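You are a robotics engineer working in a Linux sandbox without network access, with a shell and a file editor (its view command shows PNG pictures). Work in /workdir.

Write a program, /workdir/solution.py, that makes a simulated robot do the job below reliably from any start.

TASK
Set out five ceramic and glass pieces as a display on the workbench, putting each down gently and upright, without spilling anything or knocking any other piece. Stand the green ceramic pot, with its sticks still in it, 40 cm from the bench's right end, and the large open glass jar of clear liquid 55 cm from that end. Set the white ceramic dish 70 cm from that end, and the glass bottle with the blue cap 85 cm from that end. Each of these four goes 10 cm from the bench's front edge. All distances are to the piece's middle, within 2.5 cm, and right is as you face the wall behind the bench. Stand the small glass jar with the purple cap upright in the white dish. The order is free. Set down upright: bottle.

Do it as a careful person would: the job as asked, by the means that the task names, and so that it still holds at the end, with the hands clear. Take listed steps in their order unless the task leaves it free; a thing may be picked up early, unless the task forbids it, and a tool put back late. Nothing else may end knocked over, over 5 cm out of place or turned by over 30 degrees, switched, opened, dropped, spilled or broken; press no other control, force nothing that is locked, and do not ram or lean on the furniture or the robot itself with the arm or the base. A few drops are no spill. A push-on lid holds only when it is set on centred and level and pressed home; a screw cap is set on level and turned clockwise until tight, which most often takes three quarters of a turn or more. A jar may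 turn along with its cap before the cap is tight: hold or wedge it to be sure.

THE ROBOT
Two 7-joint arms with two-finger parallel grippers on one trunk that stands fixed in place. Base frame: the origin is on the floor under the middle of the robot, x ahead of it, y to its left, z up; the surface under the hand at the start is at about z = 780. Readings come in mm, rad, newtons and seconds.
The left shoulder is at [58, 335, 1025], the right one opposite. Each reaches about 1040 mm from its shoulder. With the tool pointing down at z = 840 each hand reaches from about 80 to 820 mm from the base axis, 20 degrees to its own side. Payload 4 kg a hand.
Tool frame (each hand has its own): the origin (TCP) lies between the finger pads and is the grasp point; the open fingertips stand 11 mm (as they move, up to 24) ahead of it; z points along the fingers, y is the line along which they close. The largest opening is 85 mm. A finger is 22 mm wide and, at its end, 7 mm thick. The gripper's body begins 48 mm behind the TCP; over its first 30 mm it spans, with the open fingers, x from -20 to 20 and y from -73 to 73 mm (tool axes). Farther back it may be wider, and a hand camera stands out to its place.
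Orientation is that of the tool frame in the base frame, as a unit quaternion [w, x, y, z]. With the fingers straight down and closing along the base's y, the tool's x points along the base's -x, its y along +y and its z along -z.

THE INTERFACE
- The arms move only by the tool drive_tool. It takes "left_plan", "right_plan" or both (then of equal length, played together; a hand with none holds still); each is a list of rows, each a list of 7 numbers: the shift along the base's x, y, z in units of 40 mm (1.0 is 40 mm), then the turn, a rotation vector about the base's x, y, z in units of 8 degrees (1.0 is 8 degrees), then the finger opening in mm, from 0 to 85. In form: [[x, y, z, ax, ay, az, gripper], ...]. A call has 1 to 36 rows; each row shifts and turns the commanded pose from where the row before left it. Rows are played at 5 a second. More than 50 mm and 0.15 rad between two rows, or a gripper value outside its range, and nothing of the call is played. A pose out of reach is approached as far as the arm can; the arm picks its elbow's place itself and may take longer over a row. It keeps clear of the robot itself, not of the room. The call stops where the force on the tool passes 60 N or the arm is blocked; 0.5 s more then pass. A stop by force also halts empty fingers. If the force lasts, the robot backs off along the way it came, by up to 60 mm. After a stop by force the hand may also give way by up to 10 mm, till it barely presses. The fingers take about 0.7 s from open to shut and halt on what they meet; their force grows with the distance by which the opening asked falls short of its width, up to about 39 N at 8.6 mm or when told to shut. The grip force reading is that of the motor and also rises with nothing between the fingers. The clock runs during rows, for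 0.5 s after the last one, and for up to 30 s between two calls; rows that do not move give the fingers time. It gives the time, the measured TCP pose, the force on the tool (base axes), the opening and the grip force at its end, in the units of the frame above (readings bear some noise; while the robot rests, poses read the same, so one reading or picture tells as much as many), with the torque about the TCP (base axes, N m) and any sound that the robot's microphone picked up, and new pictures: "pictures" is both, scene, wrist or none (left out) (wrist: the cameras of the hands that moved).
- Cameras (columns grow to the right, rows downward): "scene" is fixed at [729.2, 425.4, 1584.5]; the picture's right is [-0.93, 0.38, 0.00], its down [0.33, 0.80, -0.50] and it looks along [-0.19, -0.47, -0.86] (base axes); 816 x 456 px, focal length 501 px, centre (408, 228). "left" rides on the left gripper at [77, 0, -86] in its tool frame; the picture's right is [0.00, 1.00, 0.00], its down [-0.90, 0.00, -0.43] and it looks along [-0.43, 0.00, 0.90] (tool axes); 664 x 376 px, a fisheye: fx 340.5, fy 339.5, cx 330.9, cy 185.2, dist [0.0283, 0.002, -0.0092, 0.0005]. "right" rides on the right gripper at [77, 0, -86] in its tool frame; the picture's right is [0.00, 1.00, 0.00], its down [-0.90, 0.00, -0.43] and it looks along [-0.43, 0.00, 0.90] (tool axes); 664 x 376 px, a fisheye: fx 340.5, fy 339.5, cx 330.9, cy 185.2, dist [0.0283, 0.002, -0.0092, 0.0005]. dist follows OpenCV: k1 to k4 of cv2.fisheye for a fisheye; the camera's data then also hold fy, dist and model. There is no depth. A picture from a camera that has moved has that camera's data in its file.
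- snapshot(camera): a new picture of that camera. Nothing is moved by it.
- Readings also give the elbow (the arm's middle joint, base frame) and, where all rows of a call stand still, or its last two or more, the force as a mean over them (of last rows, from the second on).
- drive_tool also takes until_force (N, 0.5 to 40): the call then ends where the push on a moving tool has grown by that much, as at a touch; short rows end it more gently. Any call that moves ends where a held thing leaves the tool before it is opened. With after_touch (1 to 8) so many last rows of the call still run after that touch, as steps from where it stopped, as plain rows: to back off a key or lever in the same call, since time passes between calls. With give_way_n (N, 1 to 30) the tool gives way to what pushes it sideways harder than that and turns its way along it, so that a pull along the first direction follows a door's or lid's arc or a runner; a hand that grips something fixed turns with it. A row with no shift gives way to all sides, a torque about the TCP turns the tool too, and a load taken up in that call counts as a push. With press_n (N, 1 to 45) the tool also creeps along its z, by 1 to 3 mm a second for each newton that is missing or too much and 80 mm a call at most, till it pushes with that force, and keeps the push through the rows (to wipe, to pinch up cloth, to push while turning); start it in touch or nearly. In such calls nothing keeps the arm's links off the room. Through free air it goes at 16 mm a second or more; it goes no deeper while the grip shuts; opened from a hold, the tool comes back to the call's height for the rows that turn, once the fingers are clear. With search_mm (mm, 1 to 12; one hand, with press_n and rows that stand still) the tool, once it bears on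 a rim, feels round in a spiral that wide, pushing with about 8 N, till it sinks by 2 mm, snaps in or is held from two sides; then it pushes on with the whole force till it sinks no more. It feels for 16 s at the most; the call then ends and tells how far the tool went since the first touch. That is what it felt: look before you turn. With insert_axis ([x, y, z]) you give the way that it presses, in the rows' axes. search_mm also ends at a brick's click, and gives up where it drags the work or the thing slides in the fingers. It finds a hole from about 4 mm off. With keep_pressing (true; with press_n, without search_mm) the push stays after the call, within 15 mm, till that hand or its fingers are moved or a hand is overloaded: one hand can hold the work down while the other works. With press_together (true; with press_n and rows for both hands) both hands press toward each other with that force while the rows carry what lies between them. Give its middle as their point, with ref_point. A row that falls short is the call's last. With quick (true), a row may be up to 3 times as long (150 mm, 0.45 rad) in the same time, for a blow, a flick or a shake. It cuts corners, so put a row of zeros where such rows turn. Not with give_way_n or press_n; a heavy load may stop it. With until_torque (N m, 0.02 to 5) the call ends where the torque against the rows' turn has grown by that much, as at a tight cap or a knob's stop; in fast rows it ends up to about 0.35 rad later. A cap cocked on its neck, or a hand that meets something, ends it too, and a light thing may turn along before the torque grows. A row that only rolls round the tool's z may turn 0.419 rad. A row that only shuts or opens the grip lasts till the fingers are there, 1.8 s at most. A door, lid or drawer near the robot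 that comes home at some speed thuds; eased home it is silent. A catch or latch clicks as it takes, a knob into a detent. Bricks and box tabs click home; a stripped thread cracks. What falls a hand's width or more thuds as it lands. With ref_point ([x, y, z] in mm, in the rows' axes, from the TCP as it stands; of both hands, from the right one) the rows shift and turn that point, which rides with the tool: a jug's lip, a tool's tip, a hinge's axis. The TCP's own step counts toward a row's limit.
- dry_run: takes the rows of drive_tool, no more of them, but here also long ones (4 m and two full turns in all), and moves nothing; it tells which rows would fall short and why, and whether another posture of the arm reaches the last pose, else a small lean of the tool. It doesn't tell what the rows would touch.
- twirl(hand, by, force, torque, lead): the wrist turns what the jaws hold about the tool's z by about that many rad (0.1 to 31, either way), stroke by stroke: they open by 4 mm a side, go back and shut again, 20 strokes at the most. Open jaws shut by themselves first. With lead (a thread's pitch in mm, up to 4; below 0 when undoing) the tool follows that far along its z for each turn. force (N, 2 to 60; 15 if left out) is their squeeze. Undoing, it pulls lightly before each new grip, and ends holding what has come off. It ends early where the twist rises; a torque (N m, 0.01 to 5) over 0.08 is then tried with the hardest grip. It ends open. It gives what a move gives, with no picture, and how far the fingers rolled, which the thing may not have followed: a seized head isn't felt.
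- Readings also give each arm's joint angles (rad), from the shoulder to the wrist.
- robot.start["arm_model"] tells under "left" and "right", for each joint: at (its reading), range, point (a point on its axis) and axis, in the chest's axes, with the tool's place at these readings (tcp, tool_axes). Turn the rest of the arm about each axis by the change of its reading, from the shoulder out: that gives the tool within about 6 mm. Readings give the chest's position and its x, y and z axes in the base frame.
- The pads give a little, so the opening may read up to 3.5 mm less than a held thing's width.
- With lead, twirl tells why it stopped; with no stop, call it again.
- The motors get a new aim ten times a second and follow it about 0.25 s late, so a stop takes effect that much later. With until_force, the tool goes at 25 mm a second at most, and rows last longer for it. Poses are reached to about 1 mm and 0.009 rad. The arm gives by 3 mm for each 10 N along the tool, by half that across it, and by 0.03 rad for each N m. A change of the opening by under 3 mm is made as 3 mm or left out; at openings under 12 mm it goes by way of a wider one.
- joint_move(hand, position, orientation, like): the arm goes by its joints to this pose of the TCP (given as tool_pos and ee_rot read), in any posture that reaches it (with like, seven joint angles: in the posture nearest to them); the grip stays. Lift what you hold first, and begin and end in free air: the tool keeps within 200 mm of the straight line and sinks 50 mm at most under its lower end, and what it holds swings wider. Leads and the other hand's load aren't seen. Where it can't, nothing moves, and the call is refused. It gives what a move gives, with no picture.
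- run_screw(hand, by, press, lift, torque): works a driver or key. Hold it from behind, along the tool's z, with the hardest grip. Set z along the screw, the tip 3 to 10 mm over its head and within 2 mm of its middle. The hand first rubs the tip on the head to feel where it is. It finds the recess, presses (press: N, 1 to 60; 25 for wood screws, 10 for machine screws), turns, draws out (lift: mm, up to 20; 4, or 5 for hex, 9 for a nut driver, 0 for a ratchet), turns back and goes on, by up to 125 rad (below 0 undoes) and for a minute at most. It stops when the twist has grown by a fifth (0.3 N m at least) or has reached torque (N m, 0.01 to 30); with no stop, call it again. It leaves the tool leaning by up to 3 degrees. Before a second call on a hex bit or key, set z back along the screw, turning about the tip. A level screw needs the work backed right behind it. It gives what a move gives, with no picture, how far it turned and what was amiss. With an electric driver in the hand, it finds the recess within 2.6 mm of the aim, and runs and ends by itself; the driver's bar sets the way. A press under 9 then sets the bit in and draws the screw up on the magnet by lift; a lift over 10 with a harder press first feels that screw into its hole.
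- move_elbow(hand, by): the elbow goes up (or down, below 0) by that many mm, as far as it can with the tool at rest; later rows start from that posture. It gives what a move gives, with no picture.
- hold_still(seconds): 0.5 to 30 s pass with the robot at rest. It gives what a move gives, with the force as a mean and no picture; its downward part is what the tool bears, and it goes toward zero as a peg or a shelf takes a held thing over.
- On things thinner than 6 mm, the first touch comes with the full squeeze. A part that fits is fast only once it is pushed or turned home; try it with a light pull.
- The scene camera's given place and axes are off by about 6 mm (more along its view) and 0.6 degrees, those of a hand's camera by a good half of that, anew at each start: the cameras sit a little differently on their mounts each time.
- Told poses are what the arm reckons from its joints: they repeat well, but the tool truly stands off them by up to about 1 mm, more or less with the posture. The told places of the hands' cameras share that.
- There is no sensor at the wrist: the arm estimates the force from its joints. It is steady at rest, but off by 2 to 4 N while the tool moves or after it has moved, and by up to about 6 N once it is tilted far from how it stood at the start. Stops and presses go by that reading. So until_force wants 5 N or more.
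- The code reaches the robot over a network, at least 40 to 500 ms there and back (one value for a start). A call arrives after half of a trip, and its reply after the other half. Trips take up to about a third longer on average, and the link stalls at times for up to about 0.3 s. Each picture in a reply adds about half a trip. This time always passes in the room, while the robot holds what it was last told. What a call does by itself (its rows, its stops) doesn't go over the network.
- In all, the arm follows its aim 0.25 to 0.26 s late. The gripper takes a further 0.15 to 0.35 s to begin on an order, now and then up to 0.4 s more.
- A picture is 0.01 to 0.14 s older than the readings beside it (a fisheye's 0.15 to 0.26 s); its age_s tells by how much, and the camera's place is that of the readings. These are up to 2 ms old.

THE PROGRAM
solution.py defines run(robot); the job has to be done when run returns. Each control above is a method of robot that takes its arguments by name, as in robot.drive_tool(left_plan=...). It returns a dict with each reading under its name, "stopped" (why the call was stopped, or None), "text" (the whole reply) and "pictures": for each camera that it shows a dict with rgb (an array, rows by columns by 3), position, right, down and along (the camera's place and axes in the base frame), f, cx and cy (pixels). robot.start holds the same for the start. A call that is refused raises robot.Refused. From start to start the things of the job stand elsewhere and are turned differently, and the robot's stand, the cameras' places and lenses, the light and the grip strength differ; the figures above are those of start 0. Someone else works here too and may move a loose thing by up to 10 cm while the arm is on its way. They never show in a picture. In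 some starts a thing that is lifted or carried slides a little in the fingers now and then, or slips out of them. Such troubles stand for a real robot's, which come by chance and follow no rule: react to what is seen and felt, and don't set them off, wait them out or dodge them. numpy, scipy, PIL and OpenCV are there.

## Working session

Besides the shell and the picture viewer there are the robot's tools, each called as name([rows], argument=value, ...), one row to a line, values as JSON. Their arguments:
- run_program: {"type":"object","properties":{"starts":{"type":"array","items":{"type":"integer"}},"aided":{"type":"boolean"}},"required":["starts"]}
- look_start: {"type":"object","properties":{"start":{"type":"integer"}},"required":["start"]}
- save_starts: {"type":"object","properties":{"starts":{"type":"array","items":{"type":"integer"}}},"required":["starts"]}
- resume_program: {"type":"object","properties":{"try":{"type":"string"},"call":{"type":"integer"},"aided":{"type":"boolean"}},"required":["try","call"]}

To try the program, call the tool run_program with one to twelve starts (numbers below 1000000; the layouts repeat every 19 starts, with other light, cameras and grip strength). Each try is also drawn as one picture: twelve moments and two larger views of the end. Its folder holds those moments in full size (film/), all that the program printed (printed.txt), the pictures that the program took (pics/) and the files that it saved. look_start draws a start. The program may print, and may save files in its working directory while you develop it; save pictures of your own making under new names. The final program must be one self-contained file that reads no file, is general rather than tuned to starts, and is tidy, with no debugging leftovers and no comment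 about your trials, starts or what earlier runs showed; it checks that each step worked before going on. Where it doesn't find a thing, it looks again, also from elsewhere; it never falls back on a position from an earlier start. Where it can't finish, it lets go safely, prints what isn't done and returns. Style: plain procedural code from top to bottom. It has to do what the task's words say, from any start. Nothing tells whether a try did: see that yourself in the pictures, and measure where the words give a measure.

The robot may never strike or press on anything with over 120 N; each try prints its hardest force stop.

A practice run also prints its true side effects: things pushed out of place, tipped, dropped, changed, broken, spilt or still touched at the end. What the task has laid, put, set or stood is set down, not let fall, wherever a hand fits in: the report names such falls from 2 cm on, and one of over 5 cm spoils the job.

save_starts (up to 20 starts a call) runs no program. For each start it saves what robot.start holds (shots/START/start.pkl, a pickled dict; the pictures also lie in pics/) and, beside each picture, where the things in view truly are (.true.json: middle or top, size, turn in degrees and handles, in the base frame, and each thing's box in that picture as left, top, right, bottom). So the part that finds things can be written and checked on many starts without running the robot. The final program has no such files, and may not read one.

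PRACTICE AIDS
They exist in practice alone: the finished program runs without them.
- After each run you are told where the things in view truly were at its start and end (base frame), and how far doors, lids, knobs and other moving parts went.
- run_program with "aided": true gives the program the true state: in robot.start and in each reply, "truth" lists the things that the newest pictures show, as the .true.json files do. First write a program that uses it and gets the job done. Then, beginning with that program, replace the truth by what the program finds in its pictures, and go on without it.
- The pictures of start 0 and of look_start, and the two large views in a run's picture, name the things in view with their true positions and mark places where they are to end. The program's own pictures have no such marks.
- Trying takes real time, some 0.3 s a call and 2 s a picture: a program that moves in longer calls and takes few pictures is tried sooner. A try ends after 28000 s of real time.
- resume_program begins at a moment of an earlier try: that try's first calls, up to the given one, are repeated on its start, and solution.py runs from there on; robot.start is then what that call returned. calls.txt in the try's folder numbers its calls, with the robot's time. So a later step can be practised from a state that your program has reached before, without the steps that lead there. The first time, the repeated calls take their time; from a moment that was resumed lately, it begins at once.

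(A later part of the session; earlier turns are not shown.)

run_program(starts=[59,60,61,62,63,64,65,66,67,68])

```text
start 59: the program ran to its end; ended at 265 s after 146 calls; force stops 0; side effects: none; picture: runs/009_start59/film.png
truly, at the start (base frame, mm): brush pot middle [700.0, -160.0, 822.0], turned -90.0 degrees; workbench top [610.0, 270.0, 780.0], turned -90.0 degrees; rinsing jar middle [678.0, -1.0, 823.0], turned -99.0 degrees; thinner dish middle [578.0, 235.0, 792.0], turned 49.0 degrees; thinner bottle middle [549.0, 561.0, 826.0], turned 23.0 degrees; cement jar middle [700.0, 280.0, 806.0], turned -90.0 degrees; thinner bottle cap middle [549.0, 561.0, 870.0], turned 23.0 degrees; cement jar cap middle [700.0, 280.0, 830.0], turned -90.0 degrees; buffing sponge middle [795.0, -635.0, 790.0]
truly, at the end (base frame, mm): brush pot middle [579.0, -281.0, 822.0], turned -90.0 degrees; workbench top [610.0, 270.0, 780.0], turned -90.0 degrees; rinsing jar middle [579.0, -131.0, 823.0], turned -99.0 degrees; thinner dish middle [579.0, 18.0, 792.0], turned 48.0 degrees; thinner bottle middle [581.0, 168.0, 826.0], turned 23.0 degrees; cement jar middle [580.0, 18.0, 810.0], turned -90.0 degrees; stirring stick middle [590.0, -287.0, 843.0], turned -94.0 degrees; stirring stick middle [596.0, -281.0, 846.0], turned -90.0 degrees; stirring stick middle [590.0, -276.0, 843.0], turned -87.0 degrees; thinner bottle cap middle [581.0, 168.0, 870.0], turned 23.0 degrees; dusting brush middle [757.0, -384.0, 785.0], turned -89.0 degrees; cement brush middle [795.0, -361.0, 783.0], turned -92.0 degrees; front left wheel middle [845.0, 404.0, 804.0], turned to -0.0 degrees (shut 0.0, open 360.0); truck cab middle [887.0, 428.0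, 841.0], turned -89.0 degrees; wide paint brush middle [830.0, -362.0, 784.0], turned -86.0 degrees; buffing sponge middle [795.0, -635.0, 790.0]
truly, parts that move: front left wheel turns from 0 (shut) to 360 (open) degrees: -0 at the start, -0 to -0 on the way, -0 at the end; magnifier head turns from -15 (shut) to 60 (open) degrees: -0 at the start, -0 to -0 on the way, -0 at the end; rear left wheel turns from 0 (shut) to 360 (open) degrees: -0 at the start, -0 to -0 on the way, -0 at the end; clothes peg leg turns from 0 (shut) to 14 (open) degrees: -0 at the start, -0 to -0 on the way, -0 at the end
The pot stands 2 mm from its place.
The jar stands 0 mm from its place.
The dish stands 1 mm from its place.
The bottle stands 3 mm from its place.
The small jar stands 1 mm from its place.

start 60: the program ran to its end; ended at 282 s after 147 calls; force stops 0; side effects: none; picture: runs/009_start60/film.png
truly, at the start (base frame, mm): brush pot middle [650.0, -260.0, 822.0], turned -90.0 degrees; workbench top [560.0, 170.0, 780.0], turned -90.0 degrees; rinsing jar middle [530.0, -106.0, 823.0], turned -160.0 degrees; thinner dish middle [580.0, 88.0, 792.0], turned 174.0 degrees; thinner bottle middle [663.0, 529.0, 826.0], turned -139.0 degrees; cement jar middle [650.0, 180.0, 806.0], turned -90.0 degrees; cement jar cap middle [650.0, 180.0, 830.0], turned -90.0 degrees; stirring stick middle [665.0, -249.0, 847.0], turned -86.0 degrees; stirring stick middle [667.0, -260.0, 846.0], turned -90.0 degrees; stirring stick middle [665.0, -271.0, 847.0], turned -94.0 degrees; thinner bottle cap middle [663.0, 529.0, 870.0], turned -139.0 degrees; front left wheel middle [795.0, 304.0, 804.0], turned to -0.0 degrees (shut 0.0, open 360.0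); boom rest middle [838.0, 253.0, 854.0], turned -89.0 degrees; truck cab middle [837.0, 328.0, 841.0], turned -89.0 degrees; model fire truck middle [840.0, 151.0, 824.0], turned -89.0 degrees
truly, at the end (base frame, mm): brush pot middle [534.0, -381.0, 822.0], turned -90.0 degrees; workbench top [560.0, 170.0, 780.0], turned -90.0 degrees; rinsing jar middle [531.0, -231.0, 823.0], turned -160.0 degrees; thinner dish middle [531.0, -81.0, 792.0], turned 174.0 degrees; thinner bottle middle [532.0, 70.0, 826.0], turned -139.0 degrees; cement jar middle [532.0, -82.0, 810.0], turned -90.0 degrees; stirring stick middle [547.0, -390.0, 845.0], turned -104.0 degrees; stirring stick middle [545.0, -384.0, 843.0], turned -88.0 degrees; stirring stick middle [545.0, -378.0, 843.0], turned -89.0 degrees; dusting brush middle [707.0, -484.0, 785.0], turned -89.0 degrees; cement brush middle [745.0, -461.0, 783.0], turned -92.0 degrees; magnifier head middle [852.0, 468.0, 1254.0], turned to -0.0 degrees (shut -15.0, open 60.0); wide paint brush middle [780.0, -462.0, 784.0], turned -86.0 degrees; truck cab middle [837.0, 328.0, 841.0], turned -89.0 degrees; wax tin middle [755.0, -280.0, 787.0], turned -90.0 degrees; front left wheel middle [795.0, 304.0, 804.0], turned to -0.0 degrees (shut 0.0, open 360.0)
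truly, parts that move: front left wheel turns from 0 (shut) to 360 (open) degrees: -0 at the start, -0 to -0 on the way, -0 at the end; magnifier head turns from -15 (shut) to 60 (open) degrees: -0 at the start, -0 to -0 on the way, -0 at the end; rear left wheel turns from 0 (shut) to 360 (open) degrees: -0 at the start, -0 to -0 on the way, -0 at the end; clothes peg leg turns from 0 (shut) to 14 (open) degrees: -0 at the start, -0 to -0 on the way, -0 at the end
The pot stands 3 mm from its place.
The jar stands 1 mm from its place.
The dish stands 1 mm from its place.
The bottle stands 1 mm from its place.
The small jar stands 2 mm from its place.

start 61: the program ran to its end; ended at 277 s after 147 calls; force stops 0; side effects: none; picture: runs/009_start61/film.png
truly, at the start (base frame, mm): brush pot middle [700.0, -210.0, 822.0], turned -90.0 degrees; workbench top [610.0, 220.0, 780.0], turned -90.0 degrees; rinsing jar middle [595.0, -20.0, 823.0], turned 79.0 degrees; thinner dish middle [597.0, 310.0, 792.0], turned -161.0 degrees; thinner bottle middle [696.0, 499.0, 826.0], turned -172.0 degrees; cement jar middle [700.0, 230.0, 806.0], turned -90.0 degrees; cement jar cap middle [700.0, 230.0, 830.0], turned -90.0 degrees
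truly, at the end (base frame, mm): brush pot middle [579.0, -331.0, 822.0], turned -90.0 degrees; workbench top [610.0, 220.0, 780.0], turned -90.0 degrees; rinsing jar middle [579.0, -181.0, 823.0], turned 80.0 degrees; thinner dish middle [579.0, -31.0, 792.0], turned -159.0 degrees; thinner bottle middle [579.0, 118.0, 826.0], turned -171.0 degrees; cement jar middle [579.0, -30.0, 810.0], turned -90.0 degrees; stirring stick middle [591.0, -334.0, 843.0], turned -96.0 degrees; stirring stick middle [594.0, -329.0, 846.0], turned -71.0 degrees; stirring stick middle [593.0, -322.0, 845.0], turned -80.0 degrees; dusting brush middle [757.0, -434.0, 785.0], turned -89.0 degrees; thinner bottle cap middle [579.0, 118.0, 870.0], turned -171.0 degrees; cement brush middle [795.0, -411.0, 783.0], turned -92.0 degrees; wide paint brush middle [830.0, -412.0, 784.0], turned -86.0 degrees; magnifier head middle [902.0, 518.0, 1254.0], turned to -0.0 degrees (shut -15.0, open 60.0); front left wheel middle [845.0, 354.0, 804.0], turned to -0.0 degrees (shut 0.0, open 360.0); truck cab middle [887.0, 378.0, 841.0], turned -89.0 degrees
truly, parts that move: magnifier head turns from -15 (shut) to 60 (open) degrees: -0 at the start, -0 to -0 on the way, -0 at the end; front left wheel turns from 0 (shut) to 360 (open) degrees: -0 at the start, -0 to -0 on the way, -0 at the end; clothes peg leg turns from 0 (shut) to 14 (open) degrees: -0 at the start, -0 to -0 on the way, -0 at the end; rear left wheel turns from 0 (shut) to 360 (open) degrees: -0 at the start, -0 to -0 on the way, -0 at the end
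The pot stands 1 mm from its place.
The jar stands 1 mm from its place.
The dish stands 1 mm from its place.
The bottle stands 2 mm from its place.
The small jar stands 1 mm from its place.

start 62: the program ran to its end; ended at 268 s after 145 calls; force stops 0; side effects: none; picture: runs/009_start62/film.png
truly, at the start (base frame, mm): brush pot middle [750.0, -260.0, 822.0], turned -90.0 degrees; workbench top [660.0, 170.0, 780.0], turned -90.0 degrees; rinsing jar middle [719.0, -72.0, 823.0], turned 115.0 degrees; thinner dish middle [587.0, 160.0, 792.0], turned 141.0 degrees; thinner bottle middle [632.0, 401.0, 826.0], turned -169.0 degrees; cement jar middle [750.0, 180.0, 806.0], turned -90.0 degrees; thinner bottle cap middle [632.0, 401.0, 870.0], turned -169.0 degrees; cement jar cap middle [750.0, 180.0, 830.0], turned -90.0 degrees
truly, at the end (base frame, mm): brush pot middle [631.0, -381.0, 822.0], turned -90.0 degrees; workbench top [660.0, 170.0, 780.0], turned -90.0 degrees; rinsing jar middle [631.0, -230.0, 823.0], turned 115.0 degrees; thinner dish middle [631.0, -80.0, 792.0], turned 141.0 degrees; thinner bottle middle [633.0, 70.0, 826.0], turned -169.0 degrees; cement jar middle [633.0, -81.0, 810.0], turned -90.0 degrees; stirring stick middle [642.0, -385.0, 843.0], turned -93.0 degrees; stirring stick middle [645.0, -381.0, 845.0], turned -70.0 degrees; stirring stick middle [644.0, -374.0, 844.0], turned -83.0 degrees; dusting brush middle [807.0, -484.0, 785.0], turned -89.0 degrees; cement brush middle [845.0, -461.0, 783.0], turned -92.0 degrees; thinner bottle cap middle [633.0, 70.0, 870.0], turned -169.0 degrees; cement jar cap middle [633.0, -81.0, 834.0], turned -90.0 degrees
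truly, parts that move: rear left wheel turns from 0 (shut) to 360 (open) degrees: -0 at the start, -0 to -0 on the way, -0 at the end; clothes peg leg turns from 0 (shut) to 14 (open) degrees: -0 at the start, -0 to -0 on the way, -0 at the end; magnifier head turns from -15 (shut) to 60 (open) degrees: -0 at the start, -0 to -0 on the way, -0 at the end; clothes peg leg turns from 0 (shut) to 14 (open) degrees: -0 at the start, -0 to -0 on the way, -0 at the end; front left wheel turns from 0 (shut) to 360 (open) degrees: -0 at the start, -0 to -0 on the way, -0 at the end
The pot stands 2 mm from its place.
The jar stands 1 mm from its place.
The dish stands 1 mm from its place.
The bottle stands 4 mm from its place.
The small jar stands 3 mm from its place.

start 63: the program ran to its end; ended at 283 s after 147 calls; force stops 0; side effects: none; picture: runs/009_start63/film.png
truly, at the start (base frame, mm): brush pot middle [700.0, -260.0, 822.0], turned -90.0 degrees; workbench top [610.0, 170.0, 780.0], turned -90.0 degrees; rinsing jar middle [611.0, -161.0, 823.0], turned -41.0 degrees; thinner dish middle [697.0, -29.0, 792.0], turned -90.0 degrees; thinner bottle middle [698.0, 362.0, 826.0], turned -29.0 degrees; cement jar middle [700.0, 180.0, 806.0], turned -90.0 degrees; stirring stick middle [715.0, -249.0, 847.0], turned -86.0 degrees; stirring stick middle [717.0, -260.0, 846.0], turned -90.0 degrees; stirring stick middle [715.0, -271.0, 847.0], turned -94.0 degrees; cement jar cap middle [700.0, 180.0, 830.0], turned -90.0 degrees; thinner bottle cap middle [698.0, 362.0, 870.0], turned -29.0 degrees; wax tin middle [805.0, -280.0, 787.0], turned -90.0 degrees
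truly, at the end (base frame, mm): brush pot middle [582.0, -378.0, 822.0], turned -90.0 degrees; workbench top [610.0, 170.0, 780.0], turned -90.0 degrees; rinsing jar middle [582.0, -229.0, 823.0], turned -41.0 degrees; thinner dish middle [580.0, -80.0, 792.0], turned -91.0 degrees; thinner bottle middle [582.0, 69.0, 826.0], turned -29.0 degrees; cement jar middle [580.0, -81.0, 810.0], turned -90.0 degrees; stirring stick middle [593.0, -384.0, 843.0], turned -95.0 degrees; stirring stick middle [599.0, -379.0, 846.0], turned -90.0 degrees; stirring stick middle [593.0, -373.0, 843.0], turned -85.0 degrees; dusting brush middle [757.0, -484.0, 785.0], turned -89.0 degrees; cement brush middle [795.0, -461.0, 783.0], turned -92.0 degrees; wide paint brush middle [830.0, -462.0, 784.0], turned -86.0 degrees; wax tin middle [805.0, -280.0, 787.0], turned -90.0 degrees; thinner bottle cap middle [582.0, 69.0, 870.0], turned -29.0 degrees; truck cab middle [887.0, 328.0, 841.0], turned -89.0 degrees; front left wheel middle [845.0, 304.0, 804.0], turned to -0.0 degrees (shut 0.0, open 360.0)
truly, parts that move: front left wheel turns from 0 (shut) to 360 (open) degrees: -0 at the start, -0 to -0 on the way, -0 at the end; rear left wheel turns from 0 (shut) to 360 (open) degrees: -0 at the start, -0 to -0 on the way, -0 at the end; clothes peg leg turns from 0 (shut) to 14 (open) degrees: -0 at the start, -0 to -0 on the way, -0 at the end; clothes peg leg turns from 0 (shut) to 14 (open) degrees: -0 at the start, -0 to -0 on the way, -0 at the end
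The pot stands 2 mm from its place.
The jar stands 2 mm from its place.
The dish stands 2 mm from its place.
The bottle stands 2 mm from its place.
The small jar stands 1 mm from its place.

start 64: the program ran to its end; ended at 289 s after 145 calls; force stops 0; side effects: none; picture: runs/009_start64/film.png
truly, at the start (base frame, mm): brush pot middle [650.0, -210.0, 822.0], turned -90.0 degrees; workbench top [560.0, 220.0, 780.0], turned -90.0 degrees; rinsing jar middle [620.0, -84.0, 823.0], turned -2.0 degrees; thinner dish middle [517.0, 205.0, 792.0], turned -169.0 degrees; thinner bottle middle [527.0, 546.0, 826.0], turned 30.0 degrees; cement jar middle [650.0, 230.0, 806.0], turned -90.0 degrees; stirring stick middle [665.0, -199.0, 847.0], turned -86.0 degrees; cement jar cap middle [650.0, 230.0, 830.0], turned -90.0 degrees; stirring stick middle [667.0, -210.0, 846.0], turned -90.0 degrees; stirring stick middle [665.0, -221.0, 847.0], turned -94.0 degrees; thinner bottle cap middle [527.0, 546.0, 870.0], turned 30.0 degrees
truly, at the end (base frame, mm): brush pot middle [531.0, -330.0, 822.0], turned -90.0 degrees; workbench top [560.0, 220.0, 780.0], turned -90.0 degrees; rinsing jar middle [531.0, -179.0, 823.0], turned -2.0 degrees; thinner dish middle [531.0, -29.0, 792.0], turned -170.0 degrees; thinner bottle middle [531.0, 120.0, 826.0], turned 30.0 degrees; cement jar middle [532.0, -28.0, 810.0], turned -89.0 degrees; stirring stick middle [541.0, -336.0, 844.0], turned -90.0 degrees; stirring stick middle [543.0, -331.0, 843.0], turned -89.0 degrees; stirring stick middle [542.0, -325.0, 843.0], turned -88.0 degrees; dusting brush middle [707.0, -434.0, 785.0], turned -89.0 degrees; cement brush middle [745.0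, -411.0, 783.0], turned -92.0 degrees; wide paint brush middle [780.0, -412.0, 784.0], turned -86.0 degrees; truck cab middle [837.0, 378.0, 841.0], turned -89.0 degrees; thinner bottle cap middle [531.0, 120.0, 870.0], turned 30.0 degrees; front left wheel middle [795.0, 354.0, 804.0], turned to -0.0 degrees (shut 0.0, open 360.0); fine paint brush middle [812.0, -411.0, 783.0], turned -89.0 degrees
truly, parts that move: front left wheel turns from 0 (shut) to 360 (open) degrees: -0 at the start, -0 to -0 on the way, -0 at the end; clothes peg leg turns from 0 (shut) to 14 (open) degrees: -0 at the start, -0 to -0 on the way, -0 at the end; rear left wheel turns from 0 (shut) to 360 (open) degrees: -0 at the start, -0 to -0 on the way, -0 at the end
The pot stands 1 mm from its place.
The jar stands 1 mm from its place.
The dish stands 1 mm from its place.
The bottle stands 3 mm from its place.
The small jar stands 2 mm from its place.

start 65: the program ran to its end; ended at 309 s after 159 calls; force stops 0; side effects: none; picture: runs/009_start65/film.png
truly, at the start (base frame, mm): brush pot middle [750.0, -210.0, 822.0], turned -90.0 degrees; workbench top [660.0, 220.0, 780.0], turned -90.0 degrees; rinsing jar middle [664.0, -55.0, 823.0], turned 49.0 degrees; thinner dish middle [611.0, 153.0, 792.0], turned -12.0 degrees; thinner bottle middle [658.0, 326.0, 826.0], turned 27.0 degrees; cement jar middle [750.0, 230.0, 806.0], turned -90.0 degrees; thinner bottle cap middle [658.0, 326.0, 870.0], turned 27.0 degrees; cement jar cap middle [750.0, 230.0, 830.0], turned -90.0 degrees; stirring stick middle [765.0, -199.0, 847.0], turned -86.0 degrees; stirring stick middle [765.0, -222.0, 847.0], turned -94.0 degrees; stirring stick middle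 [767.0, -210.0, 846.0], turned -90.0 degrees
truly, at the end (base frame, mm): brush pot middle [632.0, -330.0, 822.0], turned -90.0 degrees; workbench top [660.0, 220.0, 780.0], turned -90.0 degrees; rinsing jar middle [629.0, -181.0, 823.0], turned 51.0 degrees; thinner dish middle [629.0, -29.0, 792.0], turned -9.0 degrees; thinner bottle middle [630.0, 120.0, 826.0], turned 27.0 degrees; cement jar middle [628.0, -30.0, 810.0], turned -90.0 degrees; stirring stick middle [642.0, -334.0, 844.0], turned -90.0 degrees; stirring stick middle [644.0, -331.0, 843.0], turned -89.0 degrees; stirring stick middle [643.0, -324.0, 843.0], turned -84.0 degrees; thinner bottle cap middle [630.0, 120.0, 870.0], turned 27.0 degrees; dusting brush middle [807.0, -434.0, 785.0], turned -89.0 degrees; cement brush middle [845.0, -411.0, 783.0], turned -92.0 degrees
truly, parts that move: rear left wheel turns from 0 (shut) to 360 (open) degrees: -0 at the start, -0 to -0 on the way, -0 at the end; clothes peg leg turns from 0 (shut) to 14 (open) degrees: -0 at the start, -0 to -0 on the way, -0 at the end; clothes peg leg turns from 0 (shut) to 14 (open) degrees: -0 at the start, -0 to -0 on the way, -0 at the end; front left wheel turns from 0 (shut) to 360 (open) degrees: -0 at the start, -0 to -0 on the way, -0 at the end; front right wheel turns from 0 (shut) to 360 (open) degrees: -0 at the start, -0 to -0 on the way, -0 at the end
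The fingers did not close on the dish properly.
The pot stands 2 mm from its place.
The jar stands 4 mm from its place.
The dish stands 2 mm from its place.
The bottle stands 1 mm from its place.
The small jar stands 1 mm from its place.

start 66: the program ran to its end; ended at 299 s after 162 calls; force stops 0; side effects: none; picture: runs/009_start66/film.png
truly, at the start (base frame, mm): brush pot middle [750.0, -210.0, 822.0], turned -90.0 degrees; workbench top [660.0, 220.0, 780.0], turned -90.0 degrees; rinsing jar middle [764.0, -78.0, 823.0], turned 92.0 degrees; thinner dish middle [579.0, 249.0, 792.0], turned -40.0 degrees; thinner bottle middle [762.0, 387.0, 826.0], turned 33.0 degrees; cement jar middle [750.0, 230.0, 806.0], turned -90.0 degrees; cement jar cap middle [750.0, 230.0, 830.0], turned -90.0 degrees; thinner bottle cap middle [762.0, 387.0, 870.0], turned 33.0 degrees
truly, at the end (base frame, mm): brush pot middle [631.0, -329.0, 822.0], turned -90.0 degrees; workbench top [660.0, 220.0, 780.0], turned -90.0 degrees; rinsing jar middle [632.0, -179.0, 823.0], turned 91.0 degrees; thinner dish middle [631.0, -30.0, 792.0], turned -37.0 degrees; thinner bottle middle [631.0, 122.0, 826.0], turned 33.0 degrees; cement jar middle [633.0, -30.0, 810.0], turned -90.0 degrees; stirring stick middle [642.0, -333.0, 843.0], turned -96.0 degrees; stirring stick middle [645.0, -328.0, 846.0], turned -69.0 degrees; stirring stick middle [644.0, -322.0, 844.0], turned -81.0 degrees; thinner bottle cap middle [631.0, 122.0, 870.0], turned 33.0 degrees; dusting brush middle [807.0, -434.0, 785.0], turned -89.0 degrees; cement brush middle [845.0, -411.0, 783.0], turned -92.0 degrees
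truly, parts that move: rear left wheel turns from 0 (shut) to 360 (open) degrees: -0 at the start, -0 to -0 on the way, -0 at the end; clothes peg leg turns from 0 (shut) to 14 (open) degrees: -0 at the start, -0 to -0 on the way, -0 at the end; clothes peg leg turns from 0 (shut) to 14 (open) degrees: -0 at the start, -0 to -0 on the way, -0 at the end; front left wheel turns from 0 (shut) to 360 (open) degrees: -0 at the start, -0 to -0 on the way, -0 at the end; rear right wheel turns from 0 (shut) to 360 (open) degrees: -0 at the start, -0 to -0 on the way, -0 at the end; front right wheel turns from 0 (shut) to 360 (open) degrees: -0 at the start, -0 to -0 on the way, -0 at the end
The fingers did not close on the dish properly.
The pot stands 2 mm from its place.
The jar stands 1 mm from its place.
The dish stands 1 mm from its place.
The bottle stands 1 mm from its place.
The small jar stands 2 mm from its place.

start 67: the program ran to its end; ended at 309 s after 153 calls; force stops 0; side effects: none; picture: runs/009_start67/film.png
truly, at the start (base frame, mm): brush pot middle [700.0, -210.0, 822.0], turned -90.0 degrees; workbench top [610.0, 220.0, 780.0], turned -90.0 degrees; rinsing jar middle [612.0, -114.0, 823.0], turned -105.0 degrees; thinner dish middle [702.0, 131.0, 792.0], turned -110.0 degrees; thinner bottle middle [572.0, 305.0, 826.0], turned 27.0 degrees; cement jar middle [700.0, 230.0, 806.0], turned -90.0 degrees; thinner bottle cap middle [572.0, 305.0, 870.0], turned 27.0 degrees; cement jar cap middle [700.0, 230.0, 830.0], turned -90.0 degrees; front left wheel middle [845.0, 354.0, 804.0], turned to -0.0 degrees (shut 0.0, open 360.0); boom rest middle [888.0, 303.0, 854.0], turned -89.0 degrees
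truly, at the end (base frame, mm): brush pot middle [581.0, -330.0, 822.0], turned -90.0 degrees; workbench top [610.0, 220.0, 780.0], turned -90.0 degrees; rinsing jar middle [580.0, -179.0, 823.0], turned -105.0 degrees; thinner dish middle [580.0, -31.0, 792.0], turned -110.0 degrees; thinner bottle middle [581.0, 119.0, 826.0], turned 26.0 degrees; cement jar middle [581.0, -29.0, 810.0], turned -90.0 degrees; stirring stick middle [590.0, -336.0, 845.0], turned -86.0 degrees; stirring stick middle [592.0, -331.0, 846.0], turned -81.0 degrees; stirring stick middle [593.0, -325.0, 843.0], turned -88.0 degrees; dusting brush middle [757.0, -434.0, 785.0], turned -89.0 degrees; thinner bottle cap middle [581.0, 119.0, 870.0], turned 26.0 degrees; cement brush middle [795.0, -411.0, 783.0], turned -92.0 degrees; wide paint brush middle [830.0, -412.0, 784.0], turned -86.0 degrees; front left wheel middle [845.0, 354.0, 804.0], turned to -0.0 degrees (shut 0.0, open 360.0); truck cab middle [887.0, 378.0, 841.0], turned -89.0 degrees; fine paint brush middle [862.0, -411.0, 783.0], turned -89.0 degrees
truly, parts that move: front left wheel turns from 0 (shut) to 360 (open) degrees: -0 at the start, -0 to -0 on the way, -0 at the end; rear left wheel turns from 0 (shut) to 360 (open) degrees: -0 at the start, -0 to -0 on the way, -0 at the end; clothes peg leg turns from 0 (shut) to 14 (open) degrees: -0 at the start, -0 to -0 on the way, -0 at the end; clothes peg leg turns from 0 (shut) to 14 (open) degrees: -0 at the start, -0 to -0 on the way, -0 at the end
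The dish is not where it was; looking again.
The pot stands 2 mm from its place.
The jar stands 1 mm from its place.
The dish stands 1 mm from its place.
The bottle stands 3 mm from its place.
The small jar stands 2 mm from its place.

start 68: the program ran to its end; ended at 275 s after 146 calls; force stops 0; side effects: none; picture: runs/009_start68/film.png
truly, at the start (base frame, mm): brush pot middle [650.0, -160.0, 822.0], turned -90.0 degrees; workbench top [560.0, 270.0, 780.0], turned -90.0 degrees; rinsing jar middle [593.0, -4.0, 823.0], turned -104.0 degrees; thinner dish middle [637.0, 117.0, 792.0], turned 33.0 degrees; thinner bottle middle [486.0, 401.0, 826.0], turned -40.0 degrees; cement jar middle [650.0, 280.0, 806.0], turned -90.0 degrees; thinner bottle cap middle [486.0, 401.0, 870.0], turned -40.0 degrees; cement jar cap middle [650.0, 280.0, 830.0], turned -90.0 degrees; stirring stick middle [665.0, -149.0, 847.0], turned -86.0 degrees; stirring stick middle [665.0, -171.0, 847.0], turned -94.0 degrees; stirring stick middle [667.0, -160.0, 846.0], turned -90.0 degrees; wax tin middle [755.0, -180.0, 787.0], turned -90.0 degrees; front left wheel middle [795.0, 404.0, 804.0], turned to -0.0 degrees (shut 0.0, open 360.0); boom rest middle [838.0, 353.0, 854.0], turned -89.0 degrees; model fire truck middle [840.0, 251.0, 824.0], turned -89.0 degrees; truck cab middle [837.0, 428.0, 841.0], turned -89.0 degrees
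truly, at the end (base frame, mm): brush pot middle [532.0, -279.0, 822.0], turned -90.0 degrees; workbench top [560.0, 270.0, 780.0], turned -90.0 degrees; rinsing jar middle [532.0, -128.0, 823.0], turned -104.0 degrees; thinner dish middle [530.0, 22.0, 792.0], turned 32.0 degrees; thinner bottle middle [531.0, 173.0, 826.0], turned -40.0 degrees; cement jar middle [530.0, 21.0, 810.0], turned -90.0 degrees; stirring stick middle [543.0, -283.0, 843.0], turned -91.0 degrees; stirring stick middle [547.0, -278.0, 845.0], turned -89.0 degrees; stirring stick middle [544.0, -272.0, 844.0], turned -80.0 degrees; dusting brush middle [707.0, -384.0, 785.0], turned -89.0 degrees; thinner bottle cap middle [531.0, 173.0, 870.0], turned -40.0 degrees; cement brush middle [745.0, -361.0, 783.0], turned -92.0 degrees; front left wheel middle [795.0, 404.0, 804.0], turned to -0.0 degrees (shut 0.0, open 360.0); truck cab middle [837.0, 428.0, 841.0], turned -89.0 degrees; wide paint brush middle [780.0, -362.0, 784.0], turned -86.0 degrees; boom rest middle [838.0, 353.0, 854.0], turned -89.0 degrees
truly, parts that move: front left wheel turns from 0 (shut) to 360 (open) degrees: -0 at the start, -0 to -0 on the way, -0 at the end; rear left wheel turns from 0 (shut) to 360 (open) degrees: -0 at the start, -0 to -0 on the way, -0 at the end
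The pot stands 2 mm from its place.
The jar stands 0 mm from its place.
The dish stands 1 mm from its place.
The bottle stands 1 mm from its place.
The small jar stands 1 mm from its place.
```

```bash
cd /workdir && ls runs/009_start65 && for s in 65 66 67; do echo "=== $s"; grep -n -B12 -A22 "^PRINT The \(fingers\|dish is not\)" runs/009_start$s/trace.txt | cut -c1-200; done
```

```text
calls.txt
film
film.png
pics
printed.txt
solution.py
trace.txt
=== 65
62-[ 114.8] next_move: ('dish', array([629.7876508 , -29.82778823]))
63-[ 117.5] drive: r n7 [589.5, -29.5, 980.5] y-0 l25 r0 w85.1 F[-0.1, -0.4, 0.7] M[0.06, 0.09, -0.21]   right joints allow a turn about the tool's z of: [3.142, -4.363]
64-[ 117.5] notice: r jar[628.8, -181.2] f778.1 s0.99 a34; dish[610.8, 152.3] f780.9 s1.00 a33;
65-[ 125.7] drive: l n12 [570.7, 152.0, 980.0] y0 l25 r-0 w85.1 F[-1.5, 2.3, 0.8] M[-0.21, -0.11, 0.15]   left joints allow a turn about the tool's z of: [4.363, -3.665]
66-[ 125.7] notice: l dish[609.9, 152.1] f780.3 s1.00 a1; bottle[657.6, 324.2] f789.9 s0.94 a40;
67-[ 129.3] drive: l n11 [575.2, 187.6, 980.6] y45 l-0 r-11 w23.1 F[-1.0, 1.0, 1.0] M[-0.18, -0.16, 0.21]   left joints allow a turn about the tool's z of: [4.887, -2.793]
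68-[ 132.0] drive: l n10 [574.5, 187.6, 869.7] y45 l0 r-11 w23.1 F[-0.3, 0.6, 0.6] M[-0.07, -0.09, 0.24]   left joints allow a turn about the tool's z of: [4.887, -2.793]
69-[ 132.0] notice: l dish[611.5, 152.0] f781.1 s0.88 a33;
70-[ 133.7] drive: l n3 [576.3, 186.9, 870.6] y45 l0 r-11 w23.1 F[-0.6, 0.9, 0.9] M[-0.16, -0.01, 0.18]   left joints allow a turn about the tool's z of: [4.887, -2.793]
71-[ 138.0] drive: l n18 [576.2, 187.1, 816.2] y45 l-0 r-11 w23.1 F[-0.8, 1.1, 1.6] M[-0.1, -0.01, 0.13] {'until_force': 9}  left joints allow a turn about the tool's z of: [4.887, -2.967]
72-[ 139.5] drive: l n1 [576.2, 187.1, 816.3] y45 l-0 r-11 w10.3 F[-0.8, 1.1, 1.7] M[-0.09, 0.0, 0.13]   left joints allow a turn about the tool's z of: [4.887, -2.967]
73-[ 140.8] drive: l n1 [576.2, 187.1, 816.3] y45 l-0 r-11 w0.0 F[-0.8, 1.1, 1.7] M[-0.09, -0.01, 0.14]   left joints allow a turn about the tool's z of: [4.887, -2.967]
74:PRINT The fingers did not close on the dish properly.
75-[ 142.3] drive: l n1 [576.2, 187.1, 816.3] y45 l-0 r-11 w18.0 F[-0.6, 1.2, 1.7] M[-0.09, 0.02, 0.15]   left joints allow a turn about the tool's z of: [4.887, -2.967]
76-[ 144.7] drive: l n8 [576.6, 187.3, 876.4] y45 l-0 r-11 w18.0 F[-2.0, -0.7, -0.1] M[0.18, -0.3, 0.07]   left joints allow a turn about the tool's z of: [4.887, -2.793]
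77-[ 144.7] next_move: ('dish', array([629.7876508 , -29.82778823]))
78-[ 147.2] drive: l n9 [576.4, 187.9, 980.7] y45 l-0 r-11 w18.0 F[-1.5, 0.1, -0.9] M[-0.07, -0.3, 0.12]   left joints allow a turn about the tool's z of: [4.887, -2.793]
79-[ 150.1] drive: l n11 [590.0, -31.4, 979.8] y0 l25 r0 w85.1 F[-2.6, 3.0, -1.6] M[-0.45, -0.4, -0.01]   left joints allow a turn about the tool's z of: [4.363, -2.967]
80-[ 150.1] notice: l jar[627.2, -182.3] f779.7 s0.98 a33; dish[647.2, 206.4] f779.9 s1.00 a40;
81-[ 153.2] drive: l n10 [607.4, 207.4, 980.7] y0 l25 r0 w85.1 F[-1.8, 1.0, -0.8] M[-0.22, -0.53, 0.21]   left joints allow a turn about the tool's z of: [4.189, -3.665]
82-[ 153.2] notice: l dish[646.9, 207.0] f780.1 s1.00 a2; bottle[657.8, 324.2] f786.3 s0.92 a29; small jar[748.5, 228.5] f779.5 s1.00 a23;
83-[ 157.8] drive: l n17 [598.7, 193.3, 979.6] y-75 l0 r11 w23.1 F[-0.9, 0.7, 1.4] M[-0.08, 0.03, 0.17]   left joints allow a turn about the tool's z of: [2.618, -4.887]
84-[ 160.5] drive: l n10 [598.1, 194.5, 870.5] y-75 l-0 r11 w23.1 F[-2.9, 1.0, -0.3] M[-0.2, -0.32, 0.12]   left joints allow a turn about the tool's z of: [2.793, -4.887]
85-[ 160.5] notice: l dish[646.8, 208.7] f780.5 s0.90 a34;
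86-[ 162.5] drive: l n3 [599.3, 195.6, 870.6] y-75 l-0 r11 w23.1 F[-1.9, 0.6, 1.4] M[-0.16, -0.14, 0.25]   left joints allow a turn about the tool's z of: [2.793, -4.887]
87-[ 166.8] drive: l n18 [598.5, 196.1, 815.8] y-75 l-0 r11 w23.1 F[-1.3, 0.7, 0.5] M[-0.18, -0.19, 0.23] {'until_force': 9}  left joints allow a turn about the tool's z of: [2.967, -4.887]
88-[ 168.1] drive: l n1 [598.3, 195.7, 816.1] y-75 l0 r11 w10.3 F[-2.1, 0.7, 0.6] M[-0.09, -0.23, 0.17]   left joints allow a turn about the tool's z of: [2.967, -4.887]
89-[ 169.5] drive: l n1 [598.3, 195.7, 816.2] y-75 l0 r11 w5.5 F[-2.2, 0.8, 0.2] M[-0.08, -0.22, 0.2]   left joints allow a turn about the tool's z of: [2.967, -4.887]
90-[ 171.2] drive: l n5 [599.6, 195.3, 833.4] y-75 l-0 r11 w5.3 F[-2.1, 1.1, -0.7] M[-0.11, -0.19, 0.08]   left joints allow a turn about the tool's z of: [2.793, -4.887]
91-[ 171.2] notice: l 
92-[ 176.5] drive: l n21 [580.9, -42.0, 833.1] y-75 l-0 r11 w5.3 F[-2.2, 2.1, -2.5] M[-0.28, -0.19, -0.02]   left joints allow a turn about the tool's z of: [2.967, -4.189]
93-[ 176.5] notice: l 
94-[ 180.6] drive: l n30 [581.0, -42.0, 816.3] y-75 l-0 r11 w5.3 F[-2.9, 0.2, 1.5] M[0.04, -0.31, 0.28] {'until_force': 5} stopped in row 15 (left hand): the force on the tool changed by as muc left j
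95-[ 182.6] drive: l n30 [580.9, -42.0, 816.3] y-75 l-0 r11 w5.3 F[-2.3, 0.7, 1.8] M[-0.04, -0.22, 0.25] {'until_force': 5} stopped in row 7 (left hand): the force on the tool changed by as much left 
96-[ 183.9] drive: l n1 [580.8, -42.0, 816.2] y-75 l-0 r11 w18.0 F[-2.0, 0.2, 1.3] M[0.0, -0.25, 0.25]   left joints allow a turn about the tool's z of: [2.967, -4.189]
=== 66
63-[ 116.3] next_move: ('dish', array([630.53310311, -29.65304232]))
64-[ 118.8] drive: r n7 [591.0, -29.7, 980.2] y-0 l24 r-0 w85.1 F[-0.4, -0.3, 0.6] M[0.07, 0.01, 0.15]   right joints allow a turn about the tool's z of: [3.142, -4.363]
65-[ 118.8] notice: r jar[630.7, -178.4] f777.8 s0.99 a35;
66-[ 125.8] drive: l n9 [539.2, 248.9, 980.8] y0 l25 r0 w85.1 F[0.5, 1.4, 0.3] M[-0.23, 0.0, 0.13]   left joints allow a turn about the tool's z of: [4.363, -3.84]
67-[ 125.8] notice: l dish[578.8, 248.1] f780.6 s0.99 a1;
68-[ 128.8] drive: l n11 [543.0, 283.8, 980.4] y45 l-0 r-11 w22.8 F[2.7, 0.5, 0.7] M[-0.03, 0.21, -0.07]   left joints allow a turn about the tool's z of: [4.887, -3.142]
69-[ 131.4] drive: l n10 [543.6, 282.5, 871.6] y45 l-0 r-11 w22.8 F[-0.5, 1.1, -2.6] M[-0.19, -0.12, 0.13]   left joints allow a turn about the tool's z of: [4.887, -3.142]
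70-[ 131.4] notice: l dish[578.9, 250.5] f780.2 s0.91 a33;
71-[ 132.9] drive: l n3 [543.9, 286.1, 870.4] y45 l0 r-11 w22.8 F[0.3, 1.1, -1.4] M[-0.15, -0.05, 0.01]   left joints allow a turn about the tool's z of: [4.887, -3.142]
72-[ 137.1] drive: l n18 [543.0, 286.0, 815.4] y45 l-0 r-11 w22.8 F[1.1, 0.5, 1.9] M[-0.08, 0.13, 0.12] {'until_force': 9}  left joints allow a turn about the tool's z of: [4.887, -3.142]
73-[ 138.3] drive: l n1 [544.1, 285.9, 816.4] y45 l-0 r-11 w9.9 F[1.5, -0.8, 2.0] M[0.07, 0.19, 0.11]   left joints allow a turn about the tool's z of: [4.887, -3.142]
74-[ 139.5] drive: l n1 [544.1, 285.8, 816.4] y45 l-0 r-11 w0.0 F[1.5, -0.7, 2.0] M[0.07, 0.2, 0.1]   left joints allow a turn about the tool's z of: [4.887, -3.142]
75:PRINT The fingers did not close on the dish properly.
76-[ 140.7] drive: l n1 [544.1, 285.9, 816.4] y45 l-0 r-11 w17.9 F[1.5, -0.7, 2.0] M[0.06, 0.2, 0.11]   left joints allow a turn about the tool's z of: [4.887, -3.142]
77-[ 142.8] drive: l n8 [543.6, 286.6, 876.4] y45 l0 r-11 w17.9 F[-0.3, -1.5, 2.2] M[0.17, 0.01, 0.06]   left joints allow a turn about the tool's z of: [4.887, -3.142]
78-[ 142.8] next_move: ('dish', array([630.53310311, -29.65304232]))
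79-[ 145.4] drive: l n9 [543.8, 285.8, 980.6] y45 l0 r-11 w17.9 F[0.0, 0.5, 1.3] M[-0.02, -0.01, 0.02]   left joints allow a turn about the tool's z of: [4.887, -3.142]
80-[ 148.4] drive: l n12 [590.6, -29.2, 980.2] y-0 l25 r0 w85.1 F[-0.6, 0.3, -0.8] M[-0.06, -0.11, 0.06]   left joints allow a turn about the tool's z of: [4.363, -2.967]
81-[ 148.4] notice: l jar[632.2, -180.2] f780.1 s0.98 a33; dish[631.6, 190.3] f780.5 s1.00 a37;
82-[ 151.1] drive: l n9 [591.0, 190.5, 980.9] y-0 l25 r0 w85.1 F[-0.8, 0.3, 0.1] M[-0.11, -0.21, 0.04]   left joints allow a turn about the tool's z of: [4.189, -3.665]
83-[ 151.1] notice: l dish[630.7, 191.5] f780.8 s1.00 a2; small jar[749.3, 229.9] f782.0 s1.00 a27;
84-[ 155.4] drive: l n17 [582.9, 178.4, 981.0] y-75 l-0 r11 w22.8 F[2.0, 0.6, -0.3] M[-0.09, 0.18, 0.07]   left joints allow a turn about the tool's z of: [2.793, -4.887]
85-[ 158.0] drive: l n10 [582.6, 177.8, 870.1] y-75 l0 r11 w22.8 F[0.4, 0.1, 1.0] M[-0.07, 0.03, 0.13]   left joints allow a turn about the tool's z of: [2.967, -4.887]
86-[ 158.0] notice: l dish[631.4, 191.0] f781.7 s0.90 a34;
87-[ 159.5] drive: l n3 [582.8, 178.0, 870.4] y-75 l0 r11 w22.8 F[0.4, 0.1, 0.9] M[-0.07, 0.03, 0.13]   left joints allow a turn about the tool's z of: [2.967, -4.887]
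88-[ 163.7] drive: l n18 [583.8, 178.8, 816.3] y-75 l-0 r11 w22.8 F[0.5, -0.7, -0.6] M[0.1, 0.0, 0.2] {'until_force': 9}  left joints allow a turn about the tool's z of: [2.967, -4.887]
89-[ 164.9] drive: l n1 [583.9, 178.8, 816.4] y-75 l-0 r11 w9.5 F[0.0, -1.0, -0.5] M[0.14, -0.05, 0.16]   left joints allow a turn about the tool's z of: [2.967, -4.887]
90-[ 166.1] drive: l n1 [583.9, 178.8, 816.3] y-75 l-0 r11 w5.7 F[0.1, -1.1, -0.5] M[0.15, -0.01, 0.15]   left joints allow a turn about the tool's z of: [2.967, -4.887]
91-[ 167.6] drive: l n5 [583.0, 177.9, 834.8] y-75 l0 r11 w5.7 F[0.6, -1.2, 0.6] M[0.13, 0.04, 0.05]   left joints allow a turn about the tool's z of: [2.967, -4.887]
92-[ 167.6] notice: l 
93-[ 172.5] drive: l n20 [582.8, -42.6, 834.7] y-75 l0 r11 w5.7 F[1.3, 0.6, -0.3] M[-0.17, 0.3, 0.12]   left joints allow a turn about the tool's z of: [2.967, -4.189]
94-[ 172.5] notice: l 
95-[ 176.5] drive: l n30 [583.2, -43.1, 816.5] y-75 l0 r11 w5.7 F[-0.5, -2.3, 0.6] M[0.31, -0.09, 0.27] {'until_force': 5} stopped in row 16 (left hand): the force on the tool changed by as muc left j
96-[ 178.6] drive: l n30 [583.2, -43.1, 816.4] y-75 l0 r11 w5.7 F[-0.4, -2.5, 0.6] M[0.34, -0.07, 0.28] {'until_force': 5} stopped in row 7 (left hand): the force on the tool changed by as much left j
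97-[ 179.7] drive: l n1 [583.1, -43.1, 816.3] y-75 l0 r11 w17.9 F[-0.5, -2.4, -0.1] M[0.3, -0.1, 0.29]   left joints allow a turn about the tool's z of: [2.967, -4.189]
=== 67
59-[ 124.5] drive: r n8 [580.9, -180.0, 900.0] y-15 l22 r0 w78.8 F[1.6, 1.0, 0.9] M[-0.11, 0.17, -0.21]   right joints allow a turn about the tool's z of: [3.316, -4.712]
60-[ 126.7] drive: r n7 [580.2, -179.8, 979.8] y-15 l22 r0 w78.8 F[-0.4, 3.5, -0.5] M[-0.44, -0.18, -0.42]   right joints allow a turn about the tool's z of: [3.316, -4.538]
61-[ 128.5] drive: r n5 [539.4, -181.1, 979.4] y0 l25 r-0 w85.2 F[2.1, 2.6, 1.0] M[-0.25, 0.2, -0.38]   right joints allow a turn about the tool's z of: [3.665, -4.363]
62-[ 128.5] notice: r pot[581.6, -330.1] f780.1 s0.88 a34; jar[579.9, -179.5] f781.2 s1.00 a2;
63-[ 128.5] next_move: ('dish', array([580.46907987, -29.84522038]))
64-[ 131.3] drive: r n7 [541.2, -29.2, 980.5] y-0 l25 r-0 w85.2 F[1.3, 2.1, 0.3] M[-0.29, -0.06, -0.08]   right joints allow a turn about the tool's z of: [3.316, -4.538]
65-[ 131.3] notice: r jar[580.7, -179.8] f778.5 s0.99 a34; dish[701.1, 130.8] f781.3 s1.00 a36;
66-[ 140.5] drive: l n14 [661.4, 131.2, 980.5] y-0 l25 r0 w85.2 F[0.2, -0.5, -1.2] M[0.24, -0.11, 0.1]   left joints allow a turn about the tool's z of: [4.189, -3.316]
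67-[ 140.5] notice: l dish[703.2, 132.5] f781.0 s1.00 a2; small jar[701.2, 232.1] f773.2 s0.96 a21;
68-[ 144.1] drive: l n11 [667.5, 167.5, 981.7] y45 l0 r-11 w23.2 F[1.9, -0.4, -1.4] M[0.05, 0.1, -0.06]   left joints allow a turn about the tool's z of: [4.538, -2.443]
69-[ 146.9] drive: l n10 [668.3, 167.5, 870.4] y45 l0 r-11 w23.2 F[1.8, -1.0, 0.0] M[0.17, 0.14, 0.02]   left joints allow a turn about the tool's z of: [4.712, -2.618]
70-[ 146.9] notice: l dish[643.8, 147.3] f779.6 s0.74 a36; small jar[699.6, 231.4] f779.1 s1.00 a4;
71:PRINT The dish is not where it was; looking again.
72-[ 146.9] next_move: ('dish', array([580.46907987, -29.84522038]))
73-[ 150.3] drive: l n10 [668.0, 167.5, 981.8] y45 l0 r-11 w23.2 F[1.1, -1.9, 0.1] M[0.44, 0.1, -0.15]   left joints allow a turn about the tool's z of: [4.538, -2.443]
74-[ 153.3] drive: l n11 [540.7, -29.5, 980.6] y0 l25 r0 w85.2 F[1.0, -0.8, -0.4] M[0.22, 0.05, 0.11]   left joints allow a turn about the tool's z of: [4.538, -3.142]
75-[ 153.3] notice: l jar[581.6, -177.9] f778.7 s0.99 a34; dish[620.7, 151.7] f782.2 s1.00 a33;
76-[ 156.2] drive: l n8 [579.9, 151.5, 980.9] y0 l25 r-0 w85.2 F[0.8, -2.2, 0.7] M[0.43, 0.13, 0.17]   left joints allow a turn about the tool's z of: [4.363, -3.665]
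77-[ 156.2] notice: l dish[621.1, 152.4] f781.1 s1.00 a1; bottle[573.7, 305.9] f786.6 s0.97 a36; small jar[701.4, 231.5] f781.4 s1.00 a25;
78-[ 159.8] drive: l n11 [586.7, 187.2, 980.5] y45 l0 r-11 w23.2 F[1.5, -2.1, 0.4] M[0.38, 0.08, 0.03]   left joints allow a turn about the tool's z of: [4.887, -2.793]
79-[ 162.6] drive: l n10 [585.8, 188.0, 871.5] y45 l-0 r-11 w23.2 F[-0.7, -1.2, -0.8] M[0.22, -0.15, 0.03]   left joints allow a turn about the tool's z of: [4.887, -2.793]
80-[ 162.6] notice: l dish[618.8, 153.2] f779.7 s0.90 a35;
81-[ 164.5] drive: l n3 [583.6, 188.0, 871.1] y45 l0 r-11 w23.2 F[0.8, -2.2, -0.9] M[0.4, 0.06, 0.0]   left joints allow a turn about the tool's z of: [4.887, -2.793]
82-[ 168.9] drive: l n18 [583.6, 187.9, 816.2] y45 l-0 r-11 w23.2 F[0.8, -1.3, 0.0] M[0.33, -0.01, 0.09] {'until_force': 9}  left joints allow a turn about the tool's z of: [4.887, -2.967]
83-[ 170.2] drive: l n1 [583.5, 187.9, 816.2] y45 l-0 r-11 w10.0 F[0.8, -1.3, -0.1] M[0.31, 0.0, 0.08]   left joints allow a turn about the tool's z of: [4.887, -2.967]
84-[ 171.7] drive: l n1 [583.5, 187.8, 816.4] y45 l-0 r-11 w3.6 F[0.6, -1.2, -0.2] M[0.25, 0.03, 0.03]   left joints allow a turn about the tool's z of: [4.887, -2.967]
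85-[ 173.4] drive: l n5 [583.4, 189.2, 835.0] y45 l-0 r-11 w3.6 F[0.4, -1.0, -2.7] M[0.26, -0.05, -0.09]   left joints allow a turn about the tool's z of: [4.887, -2.793]
86-[ 173.4] notice: l 
87-[ 178.1] drive: l n17 [545.3, 5.1, 834.6] y45 l-0 r-11 w3.6 F[0.5, -1.9, -2.0] M[0.36, 0.02, 0.01]   left joints allow a turn about the tool's z of: [5.236, -2.443]
88-[ 178.1] notice: l 
89-[ 182.7] drive: l n30 [545.7, 5.2, 816.4] y45 l-0 r-11 w3.6 F[0.2, -1.3, -0.6] M[0.27, -0.07, 0.01] {'until_force': 5} stopped in row 16 (left hand): the force on the tool changed by as muc left jo
90-[ 184.8] drive: l n30 [545.7, 5.3, 816.4] y45 l-0 r-11 w3.6 F[0.3, -1.0, -0.3] M[0.22, -0.08, 0.02] {'until_force': 5} stopped in row 7 (left hand): the force on the tool changed by as much left jo
91-[ 186.2] drive: l n1 [545.6, 5.3, 816.3] y45 l-0 r-11 w18.0 F[0.4, -1.2, -0.7] M[0.2, -0.13, 0.03]   left joints allow a turn about the tool's z of: [5.236, -2.443]
92-[ 188.6] drive: l n8 [545.3, 5.3, 876.9] y45 l-0 r-11 w18.0 F[0.4, -1.5, 0.3] M[0.31, -0.06, -0.01]   left joints allow a turn about the tool's z of: [5.236, -2.443]
93-[ 191.2] drive: l n9 [545.5, 4.9, 980.7] y45 l-0 r-11 w18.0 F[1.7, -2.4, -0.8] M[0.45, 0.12, -0.08]   left joints allow a turn about the tool's z of: [5.061, -2.269]
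```

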